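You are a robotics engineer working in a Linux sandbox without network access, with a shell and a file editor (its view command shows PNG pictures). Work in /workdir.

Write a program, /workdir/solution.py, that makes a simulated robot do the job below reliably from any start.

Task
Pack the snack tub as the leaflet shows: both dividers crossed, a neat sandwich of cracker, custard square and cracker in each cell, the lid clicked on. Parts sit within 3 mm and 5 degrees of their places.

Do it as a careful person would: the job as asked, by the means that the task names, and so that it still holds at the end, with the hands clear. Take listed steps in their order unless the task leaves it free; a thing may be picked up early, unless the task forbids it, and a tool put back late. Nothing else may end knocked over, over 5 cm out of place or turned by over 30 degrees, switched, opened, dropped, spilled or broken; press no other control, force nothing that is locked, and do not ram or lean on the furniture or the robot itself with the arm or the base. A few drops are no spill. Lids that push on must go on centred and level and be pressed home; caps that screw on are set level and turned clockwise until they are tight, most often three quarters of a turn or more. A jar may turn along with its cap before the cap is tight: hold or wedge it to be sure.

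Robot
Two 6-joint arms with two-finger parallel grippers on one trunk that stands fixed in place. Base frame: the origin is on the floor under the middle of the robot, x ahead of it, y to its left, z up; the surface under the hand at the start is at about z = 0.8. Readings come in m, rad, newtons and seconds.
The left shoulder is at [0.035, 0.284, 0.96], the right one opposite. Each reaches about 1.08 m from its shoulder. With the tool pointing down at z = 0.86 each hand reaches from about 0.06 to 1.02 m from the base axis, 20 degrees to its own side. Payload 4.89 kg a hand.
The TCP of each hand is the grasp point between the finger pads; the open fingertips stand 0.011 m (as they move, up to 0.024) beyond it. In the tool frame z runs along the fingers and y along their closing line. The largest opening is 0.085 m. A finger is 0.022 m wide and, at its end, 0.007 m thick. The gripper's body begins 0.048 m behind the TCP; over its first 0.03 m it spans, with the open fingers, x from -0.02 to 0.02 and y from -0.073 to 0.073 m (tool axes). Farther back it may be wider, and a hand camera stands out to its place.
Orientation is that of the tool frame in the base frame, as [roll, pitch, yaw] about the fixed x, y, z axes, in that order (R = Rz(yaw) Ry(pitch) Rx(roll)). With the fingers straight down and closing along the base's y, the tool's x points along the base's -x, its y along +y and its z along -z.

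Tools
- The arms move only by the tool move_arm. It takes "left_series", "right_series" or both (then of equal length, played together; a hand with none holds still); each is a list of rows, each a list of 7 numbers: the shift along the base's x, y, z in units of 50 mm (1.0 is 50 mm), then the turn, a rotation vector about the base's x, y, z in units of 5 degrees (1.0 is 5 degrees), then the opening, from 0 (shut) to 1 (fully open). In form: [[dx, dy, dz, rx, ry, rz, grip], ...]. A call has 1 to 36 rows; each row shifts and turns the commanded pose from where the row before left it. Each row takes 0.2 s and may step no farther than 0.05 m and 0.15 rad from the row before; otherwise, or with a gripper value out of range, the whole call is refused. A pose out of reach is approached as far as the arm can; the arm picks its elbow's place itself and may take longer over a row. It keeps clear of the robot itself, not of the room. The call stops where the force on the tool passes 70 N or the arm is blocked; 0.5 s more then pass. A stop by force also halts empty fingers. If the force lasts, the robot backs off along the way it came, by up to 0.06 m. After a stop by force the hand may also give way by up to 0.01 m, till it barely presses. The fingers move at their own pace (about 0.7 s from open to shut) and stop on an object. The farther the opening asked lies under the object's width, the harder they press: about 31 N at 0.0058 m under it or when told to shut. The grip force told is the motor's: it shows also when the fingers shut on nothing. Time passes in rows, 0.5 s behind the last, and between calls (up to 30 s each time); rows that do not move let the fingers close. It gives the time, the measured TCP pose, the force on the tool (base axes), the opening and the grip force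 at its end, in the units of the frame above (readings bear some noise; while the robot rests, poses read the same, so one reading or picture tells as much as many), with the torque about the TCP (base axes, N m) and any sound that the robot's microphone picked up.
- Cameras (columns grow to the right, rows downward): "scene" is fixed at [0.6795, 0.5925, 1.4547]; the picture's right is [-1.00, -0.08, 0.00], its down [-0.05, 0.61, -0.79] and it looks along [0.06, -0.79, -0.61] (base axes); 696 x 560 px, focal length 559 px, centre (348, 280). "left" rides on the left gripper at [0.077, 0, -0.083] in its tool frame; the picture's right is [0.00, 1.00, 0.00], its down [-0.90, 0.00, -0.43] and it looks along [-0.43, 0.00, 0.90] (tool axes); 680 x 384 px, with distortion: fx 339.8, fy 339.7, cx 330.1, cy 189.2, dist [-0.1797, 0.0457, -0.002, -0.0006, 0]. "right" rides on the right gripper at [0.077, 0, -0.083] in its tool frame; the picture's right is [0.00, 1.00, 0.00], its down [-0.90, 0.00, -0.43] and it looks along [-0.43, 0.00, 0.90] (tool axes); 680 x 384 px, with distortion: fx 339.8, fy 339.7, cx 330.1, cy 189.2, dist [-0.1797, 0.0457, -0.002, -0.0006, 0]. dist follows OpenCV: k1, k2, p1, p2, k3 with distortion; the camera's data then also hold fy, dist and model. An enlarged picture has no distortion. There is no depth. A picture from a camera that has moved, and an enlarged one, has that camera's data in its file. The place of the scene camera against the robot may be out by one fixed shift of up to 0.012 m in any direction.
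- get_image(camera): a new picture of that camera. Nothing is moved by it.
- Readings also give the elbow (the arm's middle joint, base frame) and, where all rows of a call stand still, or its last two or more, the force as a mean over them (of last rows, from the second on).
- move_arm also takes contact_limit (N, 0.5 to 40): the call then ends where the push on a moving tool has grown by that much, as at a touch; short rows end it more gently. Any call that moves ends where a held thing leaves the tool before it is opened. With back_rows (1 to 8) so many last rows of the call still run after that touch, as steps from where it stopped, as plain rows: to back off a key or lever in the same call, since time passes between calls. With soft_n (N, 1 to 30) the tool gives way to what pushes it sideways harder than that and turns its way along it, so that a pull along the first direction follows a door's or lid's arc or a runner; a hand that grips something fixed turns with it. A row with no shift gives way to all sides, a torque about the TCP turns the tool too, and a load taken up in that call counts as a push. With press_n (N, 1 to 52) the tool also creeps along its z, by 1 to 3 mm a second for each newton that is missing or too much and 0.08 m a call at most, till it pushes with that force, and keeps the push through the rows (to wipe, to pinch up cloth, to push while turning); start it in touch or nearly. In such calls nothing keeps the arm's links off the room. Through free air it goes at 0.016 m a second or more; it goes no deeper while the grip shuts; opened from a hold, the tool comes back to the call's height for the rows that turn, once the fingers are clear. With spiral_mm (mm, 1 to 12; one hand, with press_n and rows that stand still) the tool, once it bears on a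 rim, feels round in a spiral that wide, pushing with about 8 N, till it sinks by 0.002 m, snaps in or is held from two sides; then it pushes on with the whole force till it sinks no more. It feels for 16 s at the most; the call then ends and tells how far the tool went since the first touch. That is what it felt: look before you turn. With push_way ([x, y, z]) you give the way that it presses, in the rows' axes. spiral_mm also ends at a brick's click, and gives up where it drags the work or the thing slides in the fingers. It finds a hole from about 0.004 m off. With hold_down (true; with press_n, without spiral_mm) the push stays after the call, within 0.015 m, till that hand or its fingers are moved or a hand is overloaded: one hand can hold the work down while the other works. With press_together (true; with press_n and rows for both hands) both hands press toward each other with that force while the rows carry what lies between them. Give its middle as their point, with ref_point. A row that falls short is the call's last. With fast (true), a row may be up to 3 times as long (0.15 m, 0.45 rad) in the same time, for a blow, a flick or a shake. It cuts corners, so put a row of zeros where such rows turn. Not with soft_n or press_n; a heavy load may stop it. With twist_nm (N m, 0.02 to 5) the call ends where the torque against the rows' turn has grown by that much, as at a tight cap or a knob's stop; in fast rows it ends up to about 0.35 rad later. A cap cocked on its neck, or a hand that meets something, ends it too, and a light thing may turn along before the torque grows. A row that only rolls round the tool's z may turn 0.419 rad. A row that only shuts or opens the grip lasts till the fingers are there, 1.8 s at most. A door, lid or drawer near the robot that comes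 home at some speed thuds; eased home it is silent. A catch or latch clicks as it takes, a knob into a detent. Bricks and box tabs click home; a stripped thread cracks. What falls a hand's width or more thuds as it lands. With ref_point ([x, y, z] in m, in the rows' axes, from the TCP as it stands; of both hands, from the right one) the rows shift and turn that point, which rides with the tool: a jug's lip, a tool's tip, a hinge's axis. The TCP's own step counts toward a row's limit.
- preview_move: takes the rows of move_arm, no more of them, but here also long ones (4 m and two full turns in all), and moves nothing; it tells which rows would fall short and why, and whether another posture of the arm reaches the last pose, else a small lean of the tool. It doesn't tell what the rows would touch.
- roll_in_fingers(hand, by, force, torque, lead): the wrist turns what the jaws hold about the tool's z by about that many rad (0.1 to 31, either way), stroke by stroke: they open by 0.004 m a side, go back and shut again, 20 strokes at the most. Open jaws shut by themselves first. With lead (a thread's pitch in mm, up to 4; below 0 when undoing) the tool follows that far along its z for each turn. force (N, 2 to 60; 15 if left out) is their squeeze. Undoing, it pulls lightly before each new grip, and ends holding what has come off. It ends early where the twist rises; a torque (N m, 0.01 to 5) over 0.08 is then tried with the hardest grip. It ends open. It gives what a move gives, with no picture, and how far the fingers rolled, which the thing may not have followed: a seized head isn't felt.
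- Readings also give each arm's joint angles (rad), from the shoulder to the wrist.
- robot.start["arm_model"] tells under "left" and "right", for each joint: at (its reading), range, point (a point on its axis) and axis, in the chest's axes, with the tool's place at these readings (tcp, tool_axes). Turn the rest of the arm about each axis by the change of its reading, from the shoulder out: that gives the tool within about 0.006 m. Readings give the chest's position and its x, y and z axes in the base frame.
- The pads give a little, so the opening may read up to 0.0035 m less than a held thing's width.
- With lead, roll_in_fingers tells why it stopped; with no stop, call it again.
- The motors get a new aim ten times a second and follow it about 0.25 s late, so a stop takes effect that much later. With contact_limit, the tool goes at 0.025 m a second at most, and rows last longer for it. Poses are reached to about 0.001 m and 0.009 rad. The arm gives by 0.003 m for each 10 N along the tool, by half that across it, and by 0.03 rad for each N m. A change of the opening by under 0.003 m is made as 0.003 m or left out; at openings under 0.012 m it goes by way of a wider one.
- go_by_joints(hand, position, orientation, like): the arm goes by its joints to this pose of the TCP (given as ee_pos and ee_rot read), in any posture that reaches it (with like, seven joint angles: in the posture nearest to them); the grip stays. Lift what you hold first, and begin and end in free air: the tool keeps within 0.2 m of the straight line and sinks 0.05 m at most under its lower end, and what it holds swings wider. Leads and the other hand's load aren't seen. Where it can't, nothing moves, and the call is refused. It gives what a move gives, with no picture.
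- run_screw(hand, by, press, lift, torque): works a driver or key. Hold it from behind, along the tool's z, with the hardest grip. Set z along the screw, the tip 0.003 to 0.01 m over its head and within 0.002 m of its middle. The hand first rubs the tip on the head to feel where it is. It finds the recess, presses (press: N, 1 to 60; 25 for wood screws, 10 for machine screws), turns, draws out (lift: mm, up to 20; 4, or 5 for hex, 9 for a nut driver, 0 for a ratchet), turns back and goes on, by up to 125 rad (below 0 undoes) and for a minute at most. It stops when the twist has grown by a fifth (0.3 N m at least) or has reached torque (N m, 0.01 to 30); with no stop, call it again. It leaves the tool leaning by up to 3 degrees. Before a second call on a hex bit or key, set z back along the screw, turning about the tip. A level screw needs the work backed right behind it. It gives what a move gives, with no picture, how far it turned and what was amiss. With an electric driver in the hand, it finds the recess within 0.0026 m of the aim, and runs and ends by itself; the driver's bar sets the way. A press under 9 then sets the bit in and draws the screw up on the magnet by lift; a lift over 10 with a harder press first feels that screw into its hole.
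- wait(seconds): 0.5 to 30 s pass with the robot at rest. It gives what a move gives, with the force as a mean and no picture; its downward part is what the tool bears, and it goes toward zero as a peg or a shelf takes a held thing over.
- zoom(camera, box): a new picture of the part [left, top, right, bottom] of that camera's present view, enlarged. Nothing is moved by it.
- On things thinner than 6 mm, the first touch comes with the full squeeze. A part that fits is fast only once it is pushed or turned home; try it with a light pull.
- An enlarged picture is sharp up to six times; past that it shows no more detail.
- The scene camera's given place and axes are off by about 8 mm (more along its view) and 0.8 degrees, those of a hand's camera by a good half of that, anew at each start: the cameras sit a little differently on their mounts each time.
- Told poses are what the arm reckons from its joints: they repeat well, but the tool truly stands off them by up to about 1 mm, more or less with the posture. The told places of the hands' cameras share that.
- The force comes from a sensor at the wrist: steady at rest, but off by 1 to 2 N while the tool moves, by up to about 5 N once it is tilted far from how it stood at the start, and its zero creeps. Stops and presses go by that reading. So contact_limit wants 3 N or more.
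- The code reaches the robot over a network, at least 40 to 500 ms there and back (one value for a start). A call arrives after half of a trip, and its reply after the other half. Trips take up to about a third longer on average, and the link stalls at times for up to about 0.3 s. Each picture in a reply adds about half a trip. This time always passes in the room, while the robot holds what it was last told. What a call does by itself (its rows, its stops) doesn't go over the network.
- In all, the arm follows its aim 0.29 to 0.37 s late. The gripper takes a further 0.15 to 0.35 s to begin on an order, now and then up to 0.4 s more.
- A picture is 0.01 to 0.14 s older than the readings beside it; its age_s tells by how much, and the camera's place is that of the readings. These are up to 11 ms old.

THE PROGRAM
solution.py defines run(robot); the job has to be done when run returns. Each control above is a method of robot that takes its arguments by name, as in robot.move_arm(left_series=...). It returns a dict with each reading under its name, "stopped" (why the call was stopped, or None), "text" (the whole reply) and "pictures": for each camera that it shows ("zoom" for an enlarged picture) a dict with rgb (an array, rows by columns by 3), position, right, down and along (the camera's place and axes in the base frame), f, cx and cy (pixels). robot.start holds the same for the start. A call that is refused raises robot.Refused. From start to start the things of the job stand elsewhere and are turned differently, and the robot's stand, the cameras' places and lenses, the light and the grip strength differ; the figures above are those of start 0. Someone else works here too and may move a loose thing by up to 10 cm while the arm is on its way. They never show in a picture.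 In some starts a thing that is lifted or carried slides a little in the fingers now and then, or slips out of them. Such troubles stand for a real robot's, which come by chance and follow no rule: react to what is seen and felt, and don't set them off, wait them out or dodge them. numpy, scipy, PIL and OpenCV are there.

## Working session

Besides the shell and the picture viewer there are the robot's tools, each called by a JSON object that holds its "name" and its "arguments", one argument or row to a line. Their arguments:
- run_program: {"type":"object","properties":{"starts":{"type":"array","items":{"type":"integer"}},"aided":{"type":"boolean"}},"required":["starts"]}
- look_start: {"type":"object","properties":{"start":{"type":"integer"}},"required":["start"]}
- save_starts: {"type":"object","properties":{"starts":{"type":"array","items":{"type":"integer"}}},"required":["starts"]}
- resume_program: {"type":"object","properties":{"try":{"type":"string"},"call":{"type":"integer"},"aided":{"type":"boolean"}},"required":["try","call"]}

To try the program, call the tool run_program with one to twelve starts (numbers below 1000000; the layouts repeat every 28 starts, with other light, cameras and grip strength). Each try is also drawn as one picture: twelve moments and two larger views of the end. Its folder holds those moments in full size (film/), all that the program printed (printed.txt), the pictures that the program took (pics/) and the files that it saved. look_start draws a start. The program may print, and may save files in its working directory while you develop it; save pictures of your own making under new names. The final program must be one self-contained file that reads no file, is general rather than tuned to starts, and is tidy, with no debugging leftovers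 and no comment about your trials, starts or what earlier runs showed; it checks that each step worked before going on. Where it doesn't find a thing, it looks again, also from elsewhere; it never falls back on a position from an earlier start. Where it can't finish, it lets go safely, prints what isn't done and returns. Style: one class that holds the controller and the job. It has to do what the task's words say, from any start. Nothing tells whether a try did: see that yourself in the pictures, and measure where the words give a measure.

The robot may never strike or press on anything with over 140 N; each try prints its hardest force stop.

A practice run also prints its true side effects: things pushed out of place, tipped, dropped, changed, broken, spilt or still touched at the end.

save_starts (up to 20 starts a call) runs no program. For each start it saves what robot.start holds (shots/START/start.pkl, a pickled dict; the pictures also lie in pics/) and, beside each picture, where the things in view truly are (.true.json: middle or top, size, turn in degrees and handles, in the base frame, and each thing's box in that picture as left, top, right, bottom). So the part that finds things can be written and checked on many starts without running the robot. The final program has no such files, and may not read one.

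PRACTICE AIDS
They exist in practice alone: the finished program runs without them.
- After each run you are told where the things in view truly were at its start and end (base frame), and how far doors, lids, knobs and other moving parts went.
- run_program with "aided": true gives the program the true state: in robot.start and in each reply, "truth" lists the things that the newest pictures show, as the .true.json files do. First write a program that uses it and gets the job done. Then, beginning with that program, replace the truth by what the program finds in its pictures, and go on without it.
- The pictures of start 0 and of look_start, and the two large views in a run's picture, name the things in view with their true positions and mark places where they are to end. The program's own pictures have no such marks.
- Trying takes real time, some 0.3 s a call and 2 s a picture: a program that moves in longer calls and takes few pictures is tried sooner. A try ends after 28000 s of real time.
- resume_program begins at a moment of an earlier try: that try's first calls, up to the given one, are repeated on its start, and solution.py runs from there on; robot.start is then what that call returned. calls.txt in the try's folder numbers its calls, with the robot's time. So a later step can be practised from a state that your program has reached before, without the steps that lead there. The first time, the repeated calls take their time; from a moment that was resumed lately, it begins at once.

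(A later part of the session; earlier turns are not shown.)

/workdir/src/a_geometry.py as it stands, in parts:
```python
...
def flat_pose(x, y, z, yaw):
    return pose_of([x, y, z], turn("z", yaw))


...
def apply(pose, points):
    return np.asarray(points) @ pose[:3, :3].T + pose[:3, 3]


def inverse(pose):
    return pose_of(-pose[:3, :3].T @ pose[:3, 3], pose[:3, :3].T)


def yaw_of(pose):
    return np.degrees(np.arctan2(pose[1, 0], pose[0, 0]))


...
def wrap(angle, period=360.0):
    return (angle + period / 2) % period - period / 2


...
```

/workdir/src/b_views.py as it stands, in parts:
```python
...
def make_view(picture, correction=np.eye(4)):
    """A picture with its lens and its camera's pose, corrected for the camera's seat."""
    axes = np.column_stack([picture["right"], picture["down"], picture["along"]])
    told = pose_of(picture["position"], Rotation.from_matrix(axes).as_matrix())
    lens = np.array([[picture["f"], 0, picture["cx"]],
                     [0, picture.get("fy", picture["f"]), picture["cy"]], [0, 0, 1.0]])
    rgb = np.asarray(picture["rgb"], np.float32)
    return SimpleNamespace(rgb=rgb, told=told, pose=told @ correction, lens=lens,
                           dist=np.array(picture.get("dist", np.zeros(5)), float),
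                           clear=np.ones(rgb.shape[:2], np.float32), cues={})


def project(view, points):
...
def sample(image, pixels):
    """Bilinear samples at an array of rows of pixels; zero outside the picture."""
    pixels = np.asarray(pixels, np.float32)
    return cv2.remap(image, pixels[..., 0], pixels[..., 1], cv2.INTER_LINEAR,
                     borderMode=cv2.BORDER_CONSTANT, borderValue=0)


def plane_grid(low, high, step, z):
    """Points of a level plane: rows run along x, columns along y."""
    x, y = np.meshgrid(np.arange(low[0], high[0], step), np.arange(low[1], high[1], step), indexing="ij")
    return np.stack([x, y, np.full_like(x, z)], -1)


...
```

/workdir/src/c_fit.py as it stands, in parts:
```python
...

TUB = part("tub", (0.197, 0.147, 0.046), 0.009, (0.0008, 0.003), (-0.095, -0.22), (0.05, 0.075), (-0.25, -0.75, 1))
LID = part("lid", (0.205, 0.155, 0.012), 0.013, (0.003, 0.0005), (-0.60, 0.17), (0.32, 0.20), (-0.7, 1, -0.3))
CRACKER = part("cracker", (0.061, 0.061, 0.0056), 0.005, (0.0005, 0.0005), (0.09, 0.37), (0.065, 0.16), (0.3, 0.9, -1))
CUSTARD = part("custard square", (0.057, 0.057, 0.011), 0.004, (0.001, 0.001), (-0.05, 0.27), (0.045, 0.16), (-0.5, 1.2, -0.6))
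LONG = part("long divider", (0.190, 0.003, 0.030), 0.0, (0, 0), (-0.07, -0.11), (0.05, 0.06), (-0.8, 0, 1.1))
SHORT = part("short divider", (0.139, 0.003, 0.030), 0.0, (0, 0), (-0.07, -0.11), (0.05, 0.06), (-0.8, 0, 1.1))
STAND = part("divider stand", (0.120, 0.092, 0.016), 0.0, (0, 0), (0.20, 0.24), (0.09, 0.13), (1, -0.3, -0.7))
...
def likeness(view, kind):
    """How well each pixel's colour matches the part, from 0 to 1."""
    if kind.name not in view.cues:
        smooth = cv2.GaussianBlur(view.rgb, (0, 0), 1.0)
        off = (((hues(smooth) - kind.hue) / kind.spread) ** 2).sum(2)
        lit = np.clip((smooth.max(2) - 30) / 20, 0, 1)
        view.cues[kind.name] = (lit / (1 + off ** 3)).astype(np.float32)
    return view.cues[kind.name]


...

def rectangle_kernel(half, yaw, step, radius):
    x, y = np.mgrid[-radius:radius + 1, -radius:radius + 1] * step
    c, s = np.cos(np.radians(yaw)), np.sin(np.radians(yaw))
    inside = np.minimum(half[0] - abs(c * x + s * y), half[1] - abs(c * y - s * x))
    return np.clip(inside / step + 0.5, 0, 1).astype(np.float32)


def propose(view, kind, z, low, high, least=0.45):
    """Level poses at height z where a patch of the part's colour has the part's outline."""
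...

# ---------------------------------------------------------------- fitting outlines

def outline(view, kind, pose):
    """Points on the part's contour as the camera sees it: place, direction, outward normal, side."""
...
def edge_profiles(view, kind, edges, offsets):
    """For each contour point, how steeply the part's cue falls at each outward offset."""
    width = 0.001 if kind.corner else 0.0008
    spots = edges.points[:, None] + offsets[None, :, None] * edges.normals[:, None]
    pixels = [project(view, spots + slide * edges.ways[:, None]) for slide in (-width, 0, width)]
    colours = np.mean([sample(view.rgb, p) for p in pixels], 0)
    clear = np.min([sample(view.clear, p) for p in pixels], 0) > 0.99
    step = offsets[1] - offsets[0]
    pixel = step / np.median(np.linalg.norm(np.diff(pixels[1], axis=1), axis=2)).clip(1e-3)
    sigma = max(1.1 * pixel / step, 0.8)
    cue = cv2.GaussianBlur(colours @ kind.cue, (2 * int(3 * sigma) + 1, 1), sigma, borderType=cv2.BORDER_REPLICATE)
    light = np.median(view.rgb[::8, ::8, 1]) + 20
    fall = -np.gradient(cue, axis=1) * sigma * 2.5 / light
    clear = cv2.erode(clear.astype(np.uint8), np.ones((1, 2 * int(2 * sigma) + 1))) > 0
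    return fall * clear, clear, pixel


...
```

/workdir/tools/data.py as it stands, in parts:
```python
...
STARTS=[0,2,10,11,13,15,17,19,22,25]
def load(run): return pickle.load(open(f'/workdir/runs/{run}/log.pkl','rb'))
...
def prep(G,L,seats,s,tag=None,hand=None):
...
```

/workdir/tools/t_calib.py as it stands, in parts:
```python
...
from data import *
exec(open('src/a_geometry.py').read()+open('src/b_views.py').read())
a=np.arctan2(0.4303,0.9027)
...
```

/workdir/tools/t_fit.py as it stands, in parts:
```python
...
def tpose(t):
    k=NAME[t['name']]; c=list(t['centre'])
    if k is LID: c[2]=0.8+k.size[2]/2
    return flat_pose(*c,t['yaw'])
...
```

```bash
cd /workdir; python3 - <<'E'
p='src/c_fit.py'; s=open(p).read()
s=s.replace('(0.197, 0.147, 0.046)','(0.1966, 0.1466, 0.046)').replace('0.013, (0.003, 0.0005)','0.013, (0.004, 0.001)')
s=s.replace('(0.061, 0.061, 0.0056), 0.005, (0.0005, 0.0005)','(0.0609, 0.0609, 0.0056), 0.005, (0.001, 0.0017)').replace('(0.057, 0.057, 0.011), 0.004, (0.001, 0.001)','(0.0569, 0.0569, 0.011), 0.004, (0.001, 0.0017)')
s=s.replace('(0.190, 0.003, 0.030)','(0.1896, 0.003, 0.030)').replace('(0.139, 0.003, 0.030)','(0.1394, 0.003, 0.030)')
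a=s.index('def rectangle_kernel'); b=s.index('# ---------------------------------------------------------------- fitting')
s=s[:a]+'''def propose(view, kind, top, low, high, least=0.45):
    """Level poses, with the part's top at that height, where its colour fills its outline."""
    thin = kind.size[1] < 0.01
    step = 0.0015 if thin else 0.002 if kind.size[0] < 0.1 else 0.004
    middle, radius = (np.add(low, high)) / 2, np.linalg.norm(np.subtract(high, low)) / 2
    grid = plane_grid(middle - radius, middle + radius, step, top)
    pixels = project(view, grid)
    seen = (sample(view.clear, pixels) * (apply(inverse(view.pose), grid)[..., 2] > 0.02)).astype(np.float32)
    layers = np.dstack([sample(likeness(view, kind), pixels) * seen, seen])
    size, hub = len(grid), (len(grid) - 1) / 2
    length, width = (2 * np.round((kind.size[:2] / step - 1) / 2) + 1).astype(int)
    best, best_yaw = np.zeros(seen.shape, np.float32), np.zeros(seen.shape)

    def total(image, rows, columns):
        return cv2.boxFilter(image, -1, (int(columns), int(rows)), normalize=False, borderType=cv2.BORDER_CONSTANT)

    def share(sums):
        return sums[..., 0] / (sums[..., 1] + 0.5)

    for yaw in np.arange(0.0, kind.period, 1.5 if thin else 5.0):
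        warp = cv2.getRotationMatrix2D((hub, hub), -yaw, 1.0)
        turned = cv2.warpAffine(layers, warp, (size, size))
        body = total(turned, length, width)
        if thin:
            # The top edge is the border of the white that lies away from the camera.
            eye = warp @ [*((view.pose[1::-1, 3] - grid[0, 0, 1::-1]) / step), 1]
            strip = share(total(turned, length, 3))
            behind = np.where(np.arange(size) > eye[0], np.roll(strip, -4, 1), np.roll(strip, 4, 1))
            beyond = total(turned, length + 20, width) - body
            score = share(body) - behind - 0.4 * share(beyond)
            cover = total(turned, length + 20, width)[..., 1] / ((length + 20) * width)
        else:
            ring = total(turned, length + 8, width + 8) - body
            score = share(body) - share(ring)
            cover = np.minimum(body[..., 1] / (length * width), ring[..., 1] / (8 * (length + width + 8)))
        score = score * np.clip((cover - 0.4) / 0.35, 0, 1) * (0.7 + 0.3 * cover)
        score = cv2.warpAffine(score.astype(np.float32), warp, (size, size), flags=cv2.WARP_INVERSE_MAP)
        best_yaw[score > best] = yaw
        best = np.maximum(best, score)
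    best *= ((grid[..., :2] >= low) & (grid[..., :2] <= high)).all(2)
    found = []
    while best.max() > least:
        i, j = np.unravel_index(best.argmax(), best.shape)
        pose = flat_pose(*grid[i, j, :2], top - kind.size[2] / 2, best_yaw[i, j])
        found.append((float(best[i, j]), pose))
        best[(abs(apply(inverse(pose), grid)[..., :2]) < np.maximum(0.8 * kind.size[:2], 0.02)).all(2)] = 0
    return found


'''+s[b:]
s=s.replace('''        lit = np.clip((smooth.max(2) - 30) / 20, 0, 1)
''','''        dark = 0.6 * view.light if kind.size[1] < 0.04 else 30
        lit = np.clip((smooth.max(2) - dark) / 20, 0, 1)
''').replace('''    light = np.median(view.rgb[::8, ::8, 1]) + 20
    fall = -np.gradient(cue, axis=1) * sigma * 2.5 / light''','''    fall = -np.gradient(cue, axis=1) * sigma * 2.5 / view.light''')
open(p,'w').write(s)
p='src/b_views.py'; s=open(p).read()
s=s.replace("clear=np.ones(rgb.shape[:2], np.float32), cues={})","clear=np.ones(rgb.shape[:2], np.float32), cues={},\n                           light=float(np.percentile(rgb[::8, ::8, 1], 65)) + 10)")
open(p,'w').write(s)
E
cat > tools/t_prop.py <<'E'
import sys; sys.path.insert(0,'tools')
from t_fit import *
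for s in STARTS:
    L=load(f'007_start{s}'); V=prep(G,L,seats,s,'survey'); out=[]
    t0=time.time()
    for name,kind,top in (('snack tub',TUB,0.83),('snack tub lid',LID,0.81),('plain cracker',CRACKER,0.819),('custard square',CUSTARD,0.816),('long divider',LONG,0.838),('short divider',SHORT,0.838)):
        T=[tpose(t) for t in L[0]['things'] if t['name']==name]; best=np.zeros(len(T)); e=np.zeros((len(T),2)); false=[]
        for v in V:
            if kind in (LONG,SHORT) and v.hand=='left': continue
            c=v.pose[:3,3]
            for sc,p in propose(v,kind,top,(0.5,c[1]-0.35),(1.05,c[1]+0.35),0.3):
                d=[gap(p,t) for t in T]; i=np.argmin(d)
                if d[i]<0.025:
                    if sc>best[i]: best[i]=sc; e[i]=d[i]*1e3,abs(wrap(yaw_of(p)-yaw_of(T[i]),kind.period))
                else: false.append((round(sc,2),*p[:2,3].round(2).tolist()))
        out.append('%s %.2f %.0fmm %.0fd %s'%(kind.name[:5],best.min(),*e.max(0),sorted(false)[::-1][:1]))
    print(s,' | '.join(out),'%.1fs'%(time.time()-t0))
E
python3 tools/t_prop.py
```

```text
0 tub 0.75 4mm 1d [(0.41, 0.87, -0.18)] | lid 0.83 5mm 3d [(0.44, 0.91, -0.01)] | crack 0.75 2mm 3d [] | custa 0.88 4mm 3d [] | long  0.89 0mm 0d [(0.71, 0.92, -0.1)] | short 0.94 1mm 0d [(0.8, 0.9, -0.1)] 12.0s
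2 tub 0.71 11mm 2d [(0.73, 0.91, -0.07)] | lid 0.80 4mm 2d [] | crack 0.75 2mm 3d [(0.36, 0.59, -0.43)] | custa 0.89 1mm 3d [] | long  0.84 1mm 0d [(0.81, 0.91, -0.26)] | short 0.88 1mm 0d [(0.79, 0.95, -0.17)] 11.8s
10 tub 0.74 11mm 1d [(0.62, 0.85, -0.16)] | lid 0.84 3mm 2d [] | crack 0.73 3mm 2d [] | custa 0.00 2mm 2d [] | long  0.87 6mm 1d [(0.79, 0.85, -0.44)] | short 0.95 1mm 0d [(0.82, 0.91, -0.06)] 12.7s
11 tub 0.78 3mm 2d [(0.42, 0.86, -0.17)] | lid 0.85 1mm 2d [] | crack 0.72 4mm 4d [(0.48, 1.04, 0.13)] | custa 0.88 8mm 2d [] | long  0.86 3mm 0d [(0.76, 0.88, -0.35)] | short 0.90 3mm 0d [(0.87, 0.84, -0.15)] 12.0s
13 tub 0.72 7mm 1d [(0.38, 0.9, -0.18)] | lid 0.76 4mm 0d [(0.36, 0.9, -0.02)] | crack 0.75 3mm 4d [(0.34, 0.58, -0.65)] | custa 0.87 6mm 5d [] | long  0.62 5mm 0d [(0.81, 1.01, -0.26)] | short 0.81 4mm 0d [(0.87, 0.96, -0.14)] 11.3s
15 tub 0.68 6mm 1d [(0.5, 0.85, -0.12)] | lid 0.86 3mm 0d [(0.35, 0.9, -0.01)] | crack 0.70 4mm 3d [(0.35, 0.59, -0.67)] | custa 0.86 4mm 3d [] | long  0.84 3mm 1d [(0.76, 0.92, -0.29)] | short 0.91 2mm 0d [(0.74, 0.92, -0.03)] 10.9s
17 tub 0.74 13mm 2d [(0.49, 0.89, -0.13)] | lid 0.82 3mm 0d [(0.35, 0.86, 0.11)] | crack 0.72 3mm 3d [(0.35, 0.59, -0.68)] | custa 0.82 5mm 5d [] | long  0.87 1mm 0d [(0.83, 0.92, -0.44)] | short 0.92 1mm 0d [(0.91, 0.95, -0.37)] 12.3s
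19 tub 0.72 8mm 0d [(0.65, 0.88, -0.14)] | lid 0.82 2mm 2d [(0.35, 0.89, -0.02)] | crack 0.73 2mm 3d [] | custa 0.86 3mm 3d [] | long  0.86 1mm 1d [(0.91, 0.91, -0.07)] | short 0.96 3mm 1d [(0.8, 0.87, -0.07)] 12.0s
22 tub 0.00 0mm 0d [(0.46, 0.92, -0.17)] | lid 0.78 2mm 1d [(0.3, 0.87, -0.03)] | crack 0.70 3mm 4d [] | custa 0.88 7mm 3d [] | long  0.78 10mm 0d [(0.59, 0.89, -0.45)] | short 0.00 0mm 0d [(0.88, 0.94, -0.44)] 11.8s
25 tub 0.66 15mm 0d [(0.51, 0.92, -0.1)] | lid 0.78 4mm 2d [(0.34, 0.87, 0.19)] | crack 0.70 3mm 4d [] | custa 0.88 5mm 3d [] | long  0.89 3mm 0d [(0.74, 0.94, -0.37)] | short 0.93 3mm 1d [(0.75, 0.98, -0.17)] 12.3s
```

```bash
cd /workdir && ls -la . src tools && cat src/a_geometry.py src/b_views.py
```

```text
.:
total 44
drwxr-xr-x  9 agent agent 4096 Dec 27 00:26 .
drwxr-xr-x 22 root  root  4096 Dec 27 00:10 ..
drwxr-xr-x  2 agent agent 4096 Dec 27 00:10 pics
drwxr-xr-x 16 agent agent 4096 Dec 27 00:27 runs
drwxr-xr-x 30 agent agent 4096 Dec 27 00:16 shots
-rw-r--r--  1 agent agent 5708 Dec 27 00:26 solution.py
drwxr-xr-x  2 agent agent 4096 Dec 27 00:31 src
drwxr-xr-x  3 agent agent 4096 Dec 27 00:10 start0
drwxr-xr-x  2 agent agent 4096 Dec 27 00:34 tools
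drwxr-xr-x  2 agent agent 4096 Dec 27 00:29 view

src:
total 36
drwxr-xr-x 2 agent agent  4096 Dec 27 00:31 .
drwxr-xr-x 9 agent agent  4096 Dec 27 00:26 ..
-rw-r--r-- 1 agent agent  2179 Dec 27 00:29 a_geometry.py
-rw-r--r-- 1 agent agent  6614 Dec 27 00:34 b_views.py
-rw-r--r-- 1 agent agent 13192 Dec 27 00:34 c_fit.py

tools:
total 60
drwxr-xr-x 2 agent agent 4096 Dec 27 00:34 .
drwxr-xr-x 9 agent agent 4096 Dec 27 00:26 ..
-rw-r--r-- 1 agent agent 2694 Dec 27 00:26 collect.py
-rw-r--r-- 1 agent agent 2691 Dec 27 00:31 data.py
-rw-r--r-- 1 agent agent 2355 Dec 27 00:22 explore_base.py
-rw-r--r-- 1 agent agent  901 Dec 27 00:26 k.py
-rw-r--r-- 1 agent agent  607 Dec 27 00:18 mont.py
-rw-r--r-- 1 agent agent  659 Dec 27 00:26 recorder.py
-rw-r--r-- 1 agent agent 1077 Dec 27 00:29 t_calib.py
-rw-r--r-- 1 agent agent 2092 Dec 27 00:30 t_col.py
-rw-r--r-- 1 agent agent 1711 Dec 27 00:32 t_fit.py
-rw-r--r-- 1 agent agent  579 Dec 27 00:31 t_like.py
-rw-r--r-- 1 agent agent 1109 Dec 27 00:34 t_prop.py
-rw-r--r-- 1 agent agent 2069 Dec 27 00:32 t_shape.py
-rw-r--r-- 1 agent agent 1280 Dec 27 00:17 truth.py
"""Packs a snack tub: crossed dividers, four cracker sandwiches and the lid."""
from types import SimpleNamespace

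import cv2
import numpy as np
from scipy.optimize import least_squares
from scipy.spatial.transform import Rotation

UP = np.array([0.0, 0.0, 1.0])
FINGERS_DOWN = np.diag([-1.0, 1.0, -1.0])
MAX_OPENING = 0.085


# ---------------------------------------------------------------- poses

def pose_of(position, rotation=None):
    pose = np.eye(4)
    pose[:3, 3] = position
    if rotation is not None:
        pose[:3, :3] = rotation
    return pose


def turn(axis, degrees):
    return Rotation.from_euler(axis, degrees, degrees=True).as_matrix()


def flat_pose(x, y, z, yaw):
    return pose_of([x, y, z], turn("z", yaw))


def small_move(twist):
    """The pose made of a shift and a rotation vector."""
    return pose_of(twist[:3], Rotation.from_rotvec(twist[3:]).as_matrix())


def shifted(pose, shift):
    moved = pose.copy()
    moved[:3, 3] += shift
    return moved


def apply(pose, points):
    return np.asarray(points) @ pose[:3, :3].T + pose[:3, 3]


def inverse(pose):
    return pose_of(-pose[:3, :3].T @ pose[:3, 3], pose[:3, :3].T)


def yaw_of(pose):
    return np.degrees(np.arctan2(pose[1, 0], pose[0, 0]))


def tilt_of(pose):
    return np.degrees(np.arccos(np.clip(abs(pose[2, 2]), 0.0, 1.0)))


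def wrap(angle, period=360.0):
    return (angle + period / 2) % period - period / 2


def gap(a, b):
    """Distance of two poses in the table's plane."""
    return np.linalg.norm(a[:2, 3] - b[:2, 3])


def tool_rotation(yaw, lean=0.0, roll=0.0):
    """Fingers down; at yaw 0 they close along y and a lean points them ahead."""
    return turn("z", yaw) @ FINGERS_DOWN @ turn("y", -lean) @ turn("x", roll)


def tool_yaw(pose):
    return np.degrees(np.arctan2(-pose[0, 1], pose[1, 1]))


def tip_length(opening):
    """How far the fingertips stand beyond the TCP: they swing on a parallel linkage."""
    return np.sqrt(0.0575 ** 2 - (opening / 2 - 0.0055) ** 2) - 0.033


def box_corners(low, high):
    return np.array([[x, y, z] for x in (low[0], high[0]) for y in (low[1], high[1])
                     for z in (low[2], high[2])])


# ---------------------------------------------------------------- pictures

def make_view(picture, correction=np.eye(4)):
    """A picture with its lens and its camera's pose, corrected for the camera's seat."""
    axes = np.column_stack([picture["right"], picture["down"], picture["along"]])
    told = pose_of(picture["position"], Rotation.from_matrix(axes).as_matrix())
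    lens = np.array([[picture["f"], 0, picture["cx"]],
                     [0, picture.get("fy", picture["f"]), picture["cy"]], [0, 0, 1.0]])
    rgb = np.asarray(picture["rgb"], np.float32)
    return SimpleNamespace(rgb=rgb, told=told, pose=told @ correction, lens=lens,
                           dist=np.array(picture.get("dist", np.zeros(5)), float),
                           clear=np.ones(rgb.shape[:2], np.float32), cues={},
                           light=float(np.percentile(rgb[::8, ::8, 1], 65)) + 10)


def project(view, points):
    local = apply(inverse(view.pose), points)
    depth = np.maximum(local[..., 2], 1e-3)
    x, y = np.clip(local[..., 0] / depth, -4, 4), np.clip(local[..., 1] / depth, -4, 4)
    k1, k2, p1, p2, k3 = view.dist
    r2 = x * x + y * y
    radial = 1 + r2 * (k1 + r2 * (k2 + r2 * k3))
    u = x * radial + 2 * p1 * x * y + p2 * (r2 + 2 * x * x)
    v = y * radial + p1 * (r2 + 2 * y * y) + 2 * p2 * x * y
    return np.stack([u * view.lens[0, 0] + view.lens[0, 2], v * view.lens[1, 1] + view.lens[1, 2]], -1)


def sample(image, pixels):
    """Bilinear samples at an array of rows of pixels; zero outside the picture."""
    pixels = np.asarray(pixels, np.float32)
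    return cv2.remap(image, pixels[..., 0], pixels[..., 1], cv2.INTER_LINEAR,
                     borderMode=cv2.BORDER_CONSTANT, borderValue=0)


def plane_grid(low, high, step, z):
    """Points of a level plane: rows run along x, columns along y."""
    x, y = np.meshgrid(np.arange(low[0], high[0], step), np.arange(low[1], high[1], step), indexing="ij")
    return np.stack([x, y, np.full_like(x, z)], -1)


def silhouette_mask(view, corners, margin):
    """The pixels that a convex body covers, grown by a margin in pixels."""
    share = np.linspace(0, 1, 5)[:, None, None, None]
    points = (corners[:, None] * share + corners[None] * (1 - share)).reshape(-1, 3)
    points = points[apply(inverse(view.pose), points)[:, 2] > 0.01]
    mask = np.zeros(view.clear.shape, np.uint8)
    if len(points) >= 3:
        hull = cv2.convexHull(np.clip(project(view, points), -3000, 3000).round().astype(np.int32))
        cv2.fillConvexPoly(mask, hull, 1)
        if margin > 0:
            cv2.polylines(mask, [hull], True, 1, 2 * int(margin))
    return mask > 0


def finger_boxes(opening):
    """Boxes (low and high corner, tool frame) that hold one finger and its links."""
    face, tip = opening / 2, tip_length(opening)
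    return [((-0.011, face, tip - 0.038), (0.011, face + 0.0075, tip)),
            ((-0.008, face, tip - 0.038), (0.008, face + 0.0135, tip - 0.005)),
            ((-0.0195, face, tip - 0.054), (0.0195, face + 0.032, tip - 0.037)),
            ((-0.020, 0.0, -0.075), (0.020, face + 0.036, tip - 0.050))]


def hide_fingers(view, tool, opening, margin):
    for low, high in finger_boxes(opening):
        for side in (1, -1):
            corners = apply(tool, box_corners(low, high) * [1, side, 1])
            view.clear[silhouette_mask(view, corners, margin)] = 0
    view.clear[:2] = view.clear[-2:] = view.clear[:, :2] = view.clear[:, -2:] = 0


# ---------------------------------------------------------------- camera seat

def track_texture(views, middle):
    """Rays (camera axes) to the same spots of texture in several views, NaN where unseen."""
    step = 0.0007
    grid = plane_grid(middle[:2] - 0.2, middle[:2] + 0.2, step, middle[2])
    flats, masks = [], []
    for view in views:
        pixels = project(view, grid)
        grey = np.log(sample(view.rgb.mean(2), pixels) + 8)
        detail = cv2.GaussianBlur(grey, (0, 0), 1.0) - cv2.GaussianBlur(grey, (0, 0), 7.0)
        flats.append((128 + 120 * np.tanh(detail * 7)).astype(np.uint8))
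        masks.append(cv2.erode((sample(view.clear, pixels) > 0.99).astype(np.uint8), np.ones((25, 25))))
    spots = cv2.goodFeaturesToTrack(flats[0], 700, 0.02, 8, mask=masks[0], blockSize=7)
    if spots is None:
        return np.zeros((0, len(views), 3))
    rays = np.full((len(spots), len(views), 3), np.nan)
    options = dict(winSize=(21, 21), maxLevel=3, criteria=(3, 40, 0.005))
    for k, view in enumerate(views):
        there, found, _ = cv2.calcOpticalFlowPyrLK(flats[0], flats[k], spots, None, **options)
        back, returned, _ = cv2.calcOpticalFlowPyrLK(flats[k], flats[0], there, None, **options)
        good = (found & returned).ravel().astype(bool) & (np.linalg.norm(back - spots, axis=2).ravel() < 0.4)
        good &= sample(masks[k], there).ravel() > 0
        points = grid[0, 0] + np.column_stack([there[:, 0, 1], there[:, 0, 0], np.zeros(len(there))]) * step
        local = apply(inverse(view.pose), points[good])
        rays[good, k] = local / np.linalg.norm(local, axis=1, keepdims=True)
    return rays[np.isfinite(rays[..., 0]).sum(1) >= 4]


def intersect_rays(poses, rays):
    """The point nearest to each bundle of rays, and how far each ray misses it."""
    seen = np.isfinite(rays[..., :1])
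    ways = np.einsum("kij,nkj->nki", poses[:, :3, :3], np.nan_to_num(rays))
    across = (np.eye(3) - ways[..., None] * ways[..., None, :]) * seen[..., None]
    origins = poses[:, :3, 3]
    points = np.linalg.solve(across.sum(1), np.einsum("nkij,kj->ni", across, origins)[..., None])[..., 0]
    return points, np.einsum("nkij,nkj->nki", across, points[:, None] - origins)


def solve_seat(views, middle):
    """How the camera sits against its told pose, so that all views agree; None if unsure."""
    told = np.array([view.told for view in views])
    twist = np.zeros(6)
    for _ in range(2):
        rays = track_texture(views, middle)
        for limit in (0.0015, 0.0007, None):
            if len(rays) < 25:
                return None
            twist = least_squares(lambda t: intersect_rays(told @ small_move(t), rays)[1].ravel() * 1e3,
                                  twist, loss="soft_l1", f_scale=0.2, x_scale=1e-3).x
            points, misses = intersect_rays(told @ small_move(twist), rays)
            if limit:
                rays = rays[np.linalg.norm(misses, axis=2).max(1) < limit]
        for view in views:
            view.pose = view.told @ small_move(twist)
    return SimpleNamespace(seat=small_move(twist), twist=twist, points=points, misses=misses, rays=rays)
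```

```bash
cd /workdir && cat src/c_fit.py && cat tools/data.py tools/recorder.py
```

```text
# ---------------------------------------------------------------- parts and their looks

def part(name, size, corner, bevel, hue, spread, cue):
    """A box with rounded corners and edges (bevel: top, foot). hue: log(R/G), log(G/B) against
    the table's colour; cue: weights of R, G, B that rise from its surroundings into the part."""
    return SimpleNamespace(name=name, size=np.array(size), corner=corner, bevel=bevel,
                           hue=np.array(hue), spread=np.array(spread), cue=np.array(cue, np.float32),
                           period=90.0 if size[0] == size[1] else 180.0)


TUB = part("tub", (0.1966, 0.1466, 0.046), 0.009, (0.0008, 0.003), (-0.095, -0.22), (0.05, 0.075), (-0.25, -0.75, 1))
LID = part("lid", (0.205, 0.155, 0.012), 0.013, (0.004, 0.001), (-0.60, 0.17), (0.32, 0.20), (-0.7, 1, -0.3))
CRACKER = part("cracker", (0.0609, 0.0609, 0.0056), 0.005, (0.001, 0.0017), (0.09, 0.37), (0.065, 0.16), (0.3, 0.9, -1))
CUSTARD = part("custard square", (0.0569, 0.0569, 0.011), 0.004, (0.001, 0.0017), (-0.05, 0.27), (0.045, 0.16), (-0.5, 1.2, -0.6))
LONG = part("long divider", (0.1896, 0.003, 0.030), 0.0, (0, 0), (-0.07, -0.11), (0.05, 0.06), (-0.8, 0, 1.1))
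SHORT = part("short divider", (0.1394, 0.003, 0.030), 0.0, (0, 0), (-0.07, -0.11), (0.05, 0.06), (-0.8, 0, 1.1))
STAND = part("divider stand", (0.120, 0.092, 0.016), 0.0, (0, 0), (0.20, 0.24), (0.09, 0.13), (1, -0.3, -0.7))
BOARD = part("board", (0.170, 0.130, 0.008), 0.0, (0, 0), (-0.70, -0.60), (0.40, 0.25), (-0.7, -0.3, 1))
TABLE = part("table", (1.0, 1.0, 0.0), 0.0, (0, 0), (0.0, 0.01), (0.045, 0.075), (0, 0, 0))


def hues(rgb):
    logs = np.log(np.maximum(rgb, 0) + 3.0)
    return np.stack([logs[..., 0] - logs[..., 1], logs[..., 1] - logs[..., 2]], -1)


def table_colour(views):
    """The commonest beige in the views, with green as 1: it serves as the white point."""
    pixels = np.concatenate([cv2.blur(v.rgb, (5, 5))[::4, ::4][v.clear[::4, ::4] > 0] for v in views])
    found = hues(pixels[(pixels[:, 1] > 80) & (pixels.max(1) < 240)])
    centre = np.array([0.10, 0.18])
    for width in (0.08, 0.06, 0.04, 0.03, 0.03, 0.03):
        weights = np.exp(-0.5 * (((found - centre) / [0.6 * width, width]) ** 2).sum(1)) + 1e-12
        centre = weights @ found / weights.sum()
    return np.array([np.exp(centre[0]), 1.0, np.exp(-centre[1])], np.float32)


def likeness(view, kind):
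    """How well each pixel's colour matches the part, from 0 to 1."""
    if kind.name not in view.cues:
        smooth = cv2.GaussianBlur(view.rgb, (0, 0), 1.0)
        off = (((hues(smooth) - kind.hue) / kind.spread) ** 2).sum(2)
        dark = 0.6 * view.light if kind.size[1] < 0.04 else 30
        lit = np.clip((smooth.max(2) - dark) / 20, 0, 1)
        view.cues[kind.name] = (lit / (1 + off ** 3)).astype(np.float32)
    return view.cues[kind.name]


def footprint(kind, pose, margin=0.0):
    """The corners of the part's outline on the table."""
    half = kind.size[:2] / 2 + margin
    return apply(pose, [[half[0] * a, half[1] * b, 0] for a, b in ((1, 1), (-1, 1), (-1, -1), (1, -1))])[:, :2]


def hide_part(view, kind, pose, margin=3):
    view.clear[silhouette_mask(view, apply(pose, box_corners(-kind.size / 2, kind.size / 2)), margin)] = 0


def propose(view, kind, top, low, high, least=0.45):
    """Level poses, with the part's top at that height, where its colour fills its outline."""
    thin = kind.size[1] < 0.01
    step = 0.0015 if thin else 0.002 if kind.size[0] < 0.1 else 0.004
    middle, radius = (np.add(low, high)) / 2, np.linalg.norm(np.subtract(high, low)) / 2
    grid = plane_grid(middle - radius, middle + radius, step, top)
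    pixels = project(view, grid)
    seen = (sample(view.clear, pixels) * (apply(inverse(view.pose), grid)[..., 2] > 0.02)).astype(np.float32)
    layers = np.dstack([sample(likeness(view, kind), pixels) * seen, seen])
    size, hub = len(grid), (len(grid) - 1) / 2
    length, width = (2 * np.round((kind.size[:2] / step - 1) / 2) + 1).astype(int)
    best, best_yaw = np.zeros(seen.shape, np.float32), np.zeros(seen.shape)

    def total(image, rows, columns):
        return cv2.boxFilter(image, -1, (int(columns), int(rows)), normalize=False, borderType=cv2.BORDER_CONSTANT)

    def share(sums):
        return sums[..., 0] / (sums[..., 1] + 0.5)

    for yaw in np.arange(0.0, kind.period, 1.5 if thin else 5.0):
        warp = cv2.getRotationMatrix2D((hub, hub), -yaw, 1.0)
        turned = cv2.warpAffine(layers, warp, (size, size))
        body = total(turned, length, width)
        if thin:
            # The top edge is the border of the white that lies away from the camera.
            eye = warp @ [*((view.pose[1::-1, 3] - grid[0, 0, 1::-1]) / step), 1]
            strip = share(total(turned, length, 3))
            behind = np.where(np.arange(size) > eye[0], np.roll(strip, -4, 1), np.roll(strip, 4, 1))
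            beyond = total(turned, length + 20, width) - body
            score = share(body) - behind - 0.4 * share(beyond)
            cover = total(turned, length + 20, width)[..., 1] / ((length + 20) * width)
        else:
            ring = total(turned, length + 8, width + 8) - body
            score = share(body) - share(ring)
            cover = np.minimum(body[..., 1] / (length * width), ring[..., 1] / (8 * (length + width + 8)))
        score = score * np.clip((cover - 0.4) / 0.35, 0, 1) * (0.7 + 0.3 * cover)
        score = cv2.warpAffine(score.astype(np.float32), warp, (size, size), flags=cv2.WARP_INVERSE_MAP)
        best_yaw[score > best] = yaw
        best = np.maximum(best, score)
    best *= ((grid[..., :2] >= low) & (grid[..., :2] <= high)).all(2)
    found = []
    while best.max() > least:
        i, j = np.unravel_index(best.argmax(), best.shape)
        pose = flat_pose(*grid[i, j, :2], top - kind.size[2] / 2, best_yaw[i, j])
        found.append((float(best[i, j]), pose))
        best[(abs(apply(inverse(pose), grid)[..., :2]) < np.maximum(0.8 * kind.size[:2], 0.02)).all(2)] = 0
    return found


# ---------------------------------------------------------------- fitting outlines

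def outline(view, kind, pose):
    """Points on the part's contour as the camera sees it: place, direction, outward normal, side."""
    eye = apply(inverse(pose), view.pose[:3, 3])
    rows = []
    for side, (axis, sign) in enumerate(((0, 1), (0, -1), (1, 1), (1, -1))):
        other = 1 - axis
        span = max(kind.size[other] / 2 - kind.corner - 0.002, 0.0)
        faces_eye = bool(sign * eye[axis] > kind.size[axis] / 2)
        half = kind.size / 2 - kind.bevel[faces_eye]
        count = int(np.clip(2 * span / 0.003, 1, 40))
        for offset in np.linspace(-span, span, count) if count > 1 else [0.0]:
            point, way, out = np.zeros(3), np.zeros(3), np.zeros(3)
            point[axis], point[other], point[2] = sign * half[axis], offset, -half[2] if faces_eye else half[2]
            way[other], out[axis], out[2] = 1, sign, -1 if faces_eye else 1
            rows.append((*point, *way, *out, side, faces_eye, kind.bevel[faces_eye]))
    rows = np.array(rows)
    points, ways, outs = apply(pose, rows[:, :3]), rows[:, 3:6] @ pose[:3, :3].T, rows[:, 6:9] @ pose[:3, :3].T
    normals = np.cross(points - view.pose[:3, 3], ways)
    normals *= (np.sign((normals * outs).sum(1)) / np.linalg.norm(normals, axis=1))[:, None]
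    return SimpleNamespace(points=points + rows[:, 11:] * normals, ways=ways, normals=normals,
                           side=rows[:, 9].astype(int), foot=rows[:, 10] > 0)


def edge_profiles(view, kind, edges, offsets):
    """For each contour point, how steeply the part's cue falls at each outward offset."""
    width = 0.001 if kind.corner else 0.0008
    spots = edges.points[:, None] + offsets[None, :, None] * edges.normals[:, None]
    pixels = [project(view, spots + slide * edges.ways[:, None]) for slide in (-width, 0, width)]
    colours = np.mean([sample(view.rgb, p) for p in pixels], 0)
    clear = np.min([sample(view.clear, p) for p in pixels], 0) > 0.99
    step = offsets[1] - offsets[0]
    pixel = step / np.median(np.linalg.norm(np.diff(pixels[1], axis=1), axis=2)).clip(1e-3)
    sigma = max(1.1 * pixel / step, 0.8)
    cue = cv2.GaussianBlur(colours @ kind.cue, (2 * int(3 * sigma) + 1, 1), sigma, borderType=cv2.BORDER_REPLICATE)
    fall = -np.gradient(cue, axis=1) * sigma * 2.5 / view.light
    clear = cv2.erode(clear.astype(np.uint8), np.ones((1, 2 * int(2 * sigma) + 1))) > 0
    return fall * clear, clear, pixel


def search_pose(views, kind, pose, shift, swing):
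    """Slides and turns the outline over the pictures to where most of it lies on edges."""
    step = max(shift / 12, 0.0005)
    lever = np.linalg.norm(kind.size[:2]) / 2
    extent = 1.5 * shift + np.radians(swing) * lever + 0.003
    offsets = np.arange(-extent, extent, step / 2)
    slides = np.arange(-shift, shift + 1e-9, step)
    turns = np.radians(np.linspace(-swing, swing, 2 * int(np.radians(swing) * lever / step / 1.5) + 1)) if swing else [0]
    trials = np.stack(np.meshgrid(slides, slides, turns, indexing="ij"), -1).reshape(-1, 3)
    score = np.zeros(len(trials))
    for view in views:
        edges = outline(view, kind, pose)
        fall, clear, _ = edge_profiles(view, kind, edges, offsets)
        fall = np.tanh(np.maximum(fall, 0) / 0.12) + 0.15 * ~clear
        sides = np.bincount(edges.side)[edges.side]
        swung = (np.cross(pose[:3, 2], edges.points - pose[:3, 3]) * edges.normals).sum(1)
        rates = np.column_stack([edges.normals @ pose[:3, :2], swung])
        for row, rate, weight in zip(fall, rates, np.sqrt(sides.max() / sides)):
            score += weight * np.interp(trials @ rate, offsets, row)
    x, y, angle = trials[score.argmax()]
    return pose @ flat_pose(x, y, 0, np.degrees(angle))


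def find_edges(view, kind, pose, window):
    """The contour points with the offset and the trust of the edge found near each."""
    edges = outline(view, kind, pose)
    offsets = np.arange(-window - 0.003, window + 0.003, 0.0002)
    fall, clear, pixel = edge_profiles(view, kind, edges, offsets)
    window = max(window, 1.5 * pixel)
    index = (fall * np.exp(-0.5 * (offsets / window) ** 2))[:, 1:-1].argmax(1) + 1
    rows = np.arange(len(fall))
    for _ in range(4):
        index = np.clip(index + np.sign(fall[rows, index + 1] - fall[rows, index - 1]).astype(int)
                        * (fall[rows, index] < np.maximum(fall[rows, index + 1], fall[rows, index - 1])),
                        1, len(offsets) - 2)
    before, peak, after = fall[rows, index - 1], fall[rows, index], fall[rows, index + 1]
    edges.offset = offsets[index] + 0.0001 * (before - after) / np.minimum(before - 2 * peak + after, -1e-9)
    edges.visible = clear[:, abs(offsets) < 0.0008].all(1)
    found = edges.visible & (peak > 0.02) & (peak >= np.maximum(before, after)) & (before * after > 0)
    edges.offset[~found] = 0
    edges.found, edges.pixel = found, pixel
    edges.trust = found * np.clip(peak / 0.08, 0, 1) * np.where(edges.foot, 0.5, 1.0) / max(0.4 * pixel, 0.0002)
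    return edges


LEVEL = np.array([0.02, 0.02, 1e-6, 1e-6, 1e-6, 0.3])
RAISED = np.array([0.02, 0.02, 0.01, 1e-6, 1e-6, 0.3])
FREE = np.array([0.02, 0.02, 0.01, 0.2, 0.2, 0.3])


def fit_pose(views, kind, pose, freedom, shift=0.0, swing=0.0):
    """Fits the part's outline to the pictures. freedom: how far the pose may be expected to
    be off along and about the part's own axes. shift and swing widen the search."""
    prior = pose
    if shift:
        pose = search_pose(views, kind, pose, shift, swing)
    loose = freedom[3:5].max() > 0.05 or freedom[2] > 0.003
    for window in ((0.003, 0.002) if loose else ()) + (0.0015, 0.001, 0.0007):
        found = [find_edges(view, kind, pose, window) for view in views]
        points, normals, offsets, trust = (np.concatenate([getattr(e, key) for e in found])
                                           for key in ("points", "normals", "offset", "trust"))
        pixel = np.concatenate([np.full(len(e.points), e.pixel) for e in found])
        local, facing = apply(inverse(pose), points), normals @ pose[:3, :3]
        rates = np.hstack([facing, np.cross(local, facing)])
        drift = inverse(prior) @ pose
        drift = np.concatenate([drift[:3, 3], Rotation.from_matrix(drift[:3, :3]).as_rotvec()])
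        twist = np.zeros(6)
        for scale in (2.0, 1.0, 0.6, 0.4):
            miss = (offsets - rates @ twist) / np.maximum(scale * window, 0.6 * pixel)
            weights = 0.25 * trust ** 2 / (1 + miss ** 2) ** 2
            normal = rates.T @ (rates * weights[:, None]) + np.diag(freedom ** -2.0)
            twist = np.linalg.solve(normal, rates.T @ (weights * offsets) - drift / freedom ** 2)
        pose = pose @ small_move(twist)
    miss = offsets - rates @ twist
    visible, hit = (np.concatenate([getattr(e, key) for e in found]) for key in ("visible", "found"))
    agree = hit & (abs(miss) < np.maximum(0.0007, pixel))
    return SimpleNamespace(pose=pose, seen=visible.mean(), support=agree.sum() / max(visible.sum(), 1),
                           doubt=np.sqrt(np.diag(np.linalg.inv(normal))), found=found, miss=miss, agree=agree)
import pickle,numpy as np,glob
from PIL import Image,ImageDraw
np.set_printoptions(precision=4,suppress=True,linewidth=200)
STARTS=[0,2,10,11,13,15,17,19,22,25]
def load(run): return pickle.load(open(f'/workdir/runs/{run}/log.pkl','rb'))
def shots(log,tag=None,hand=None):
    out=[]
    for i,e in enumerate(log):
        if e['call']=='get_image' and (tag is None or e['tag']==tag) and (hand is None or e['args']['camera']==hand):
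            out.append(dict(pic=e['reply']['pictures'][e['args']['camera']],hand=e['args']['camera'],truth=e['reply'].get('truth'),prev=log[i-1]['reply'],tag=e['tag'],i=i))
    return out
def sheet(ims,out,cols=3,scale=1.0,labels=None):
    ims=[Image.fromarray(np.clip(i,0,255).astype(np.uint8)).convert('RGB') for i in ims]
    ims=[i.resize((int(i.width*scale),int(i.height*scale)),Image.LANCZOS) for i in ims]
    w=max(i.width for i in ims);h=max(i.height for i in ims)
    W=Image.new('RGB',(w*cols,h*((len(ims)+cols-1)//cols)))
    for k,i in enumerate(ims):
        if labels is not None: ImageDraw.Draw(i).text((3,3),str(labels[k]),fill=(255,255,0))
        W.paste(i,((k%cols)*w,(k//cols)*h))
    W.save('/workdir/view/'+out)
def libs(*names):
    import os
    return ''.join(open(f).read() for f in sorted(glob.glob('/workdir/src/*.py')) if os.path.basename(f)[0] in names)
def prep(G,L,seats,s,tag=None,hand=None):
    a=np.arctan2(0.4303,0.9027)
    MOUNT=G['pose_of']([0.077,0,-0.083],np.array([[0,1,0],[-np.cos(a),0,-np.sin(a)],[-np.sin(a),0,np.cos(a)]]).T)
    out=[]
    for h in ('right','left'):
        S=shots(L,None,h); V=[]
        for x in S:
            v=G['make_view'](x['pic'],seats[s,h]); v.tool=v.told@G['inverse'](MOUNT); G['hide_fingers'](v,v.tool,0.085,5); v.tag=x['tag']; v.truth=x['truth']; v.hand=h; V.append(v)
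        w=G['table_colour']([v for v in V if v.tag=='survey'])
        for v in V: v.rgb/=w
        out+=V
    return [v for v in out if tag in (None,v.tag) and hand in (None,v.hand)]
def draw(G,view,fits,scale=1,box=None):
    import cv2
    im=np.clip(view.rgb,0,255)*(0.7+0.3*view.clear[...,None]); im=cv2.resize(im.astype(np.uint8),None,fx=scale,fy=scale,interpolation=cv2.INTER_CUBIC)
    for kind,pose in fits:
        e=G['find_edges'](view,kind,pose,0.0007)
        for p,q,f,vis,o in zip(G['project'](view,e.points),G['project'](view,e.points+e.normals*e.offset[:,None]),e.found,e.visible,e.offset):
            c=tuple(((p+.5)*scale-.5).round().astype(int).tolist())
            cv2.circle(im,c,1,(255,0,0) if f and abs(o)<max(0.0007,e.pixel) else (0,0,255) if vis else (0,0,0),-1)
    if box is not None: im=im[int(box[1]*scale):int(box[3]*scale),int(box[0]*scale):int(box[2]*scale)]
    return im


# ---- development harness: records every reply ----
class _Recorder:
    def __init__(self, robot):
        self._r, self.start, self.Refused, self.log, self.tag = robot, robot.start, robot.Refused, [], ''
        self.log.append(dict(call='start', args={}, tag='', reply=robot.start))

    def __getattr__(self, name):
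        fn = getattr(self._r, name)
        def call(**kw):
            reply = fn(**kw)
            self.log.append(dict(call=name, args=kw, tag=self.tag, reply=reply))
            return reply
        return call

    def dump(self):
        import pickle
        with open('log.pkl', 'wb') as f:
            pickle.dump(self.log, f)
```

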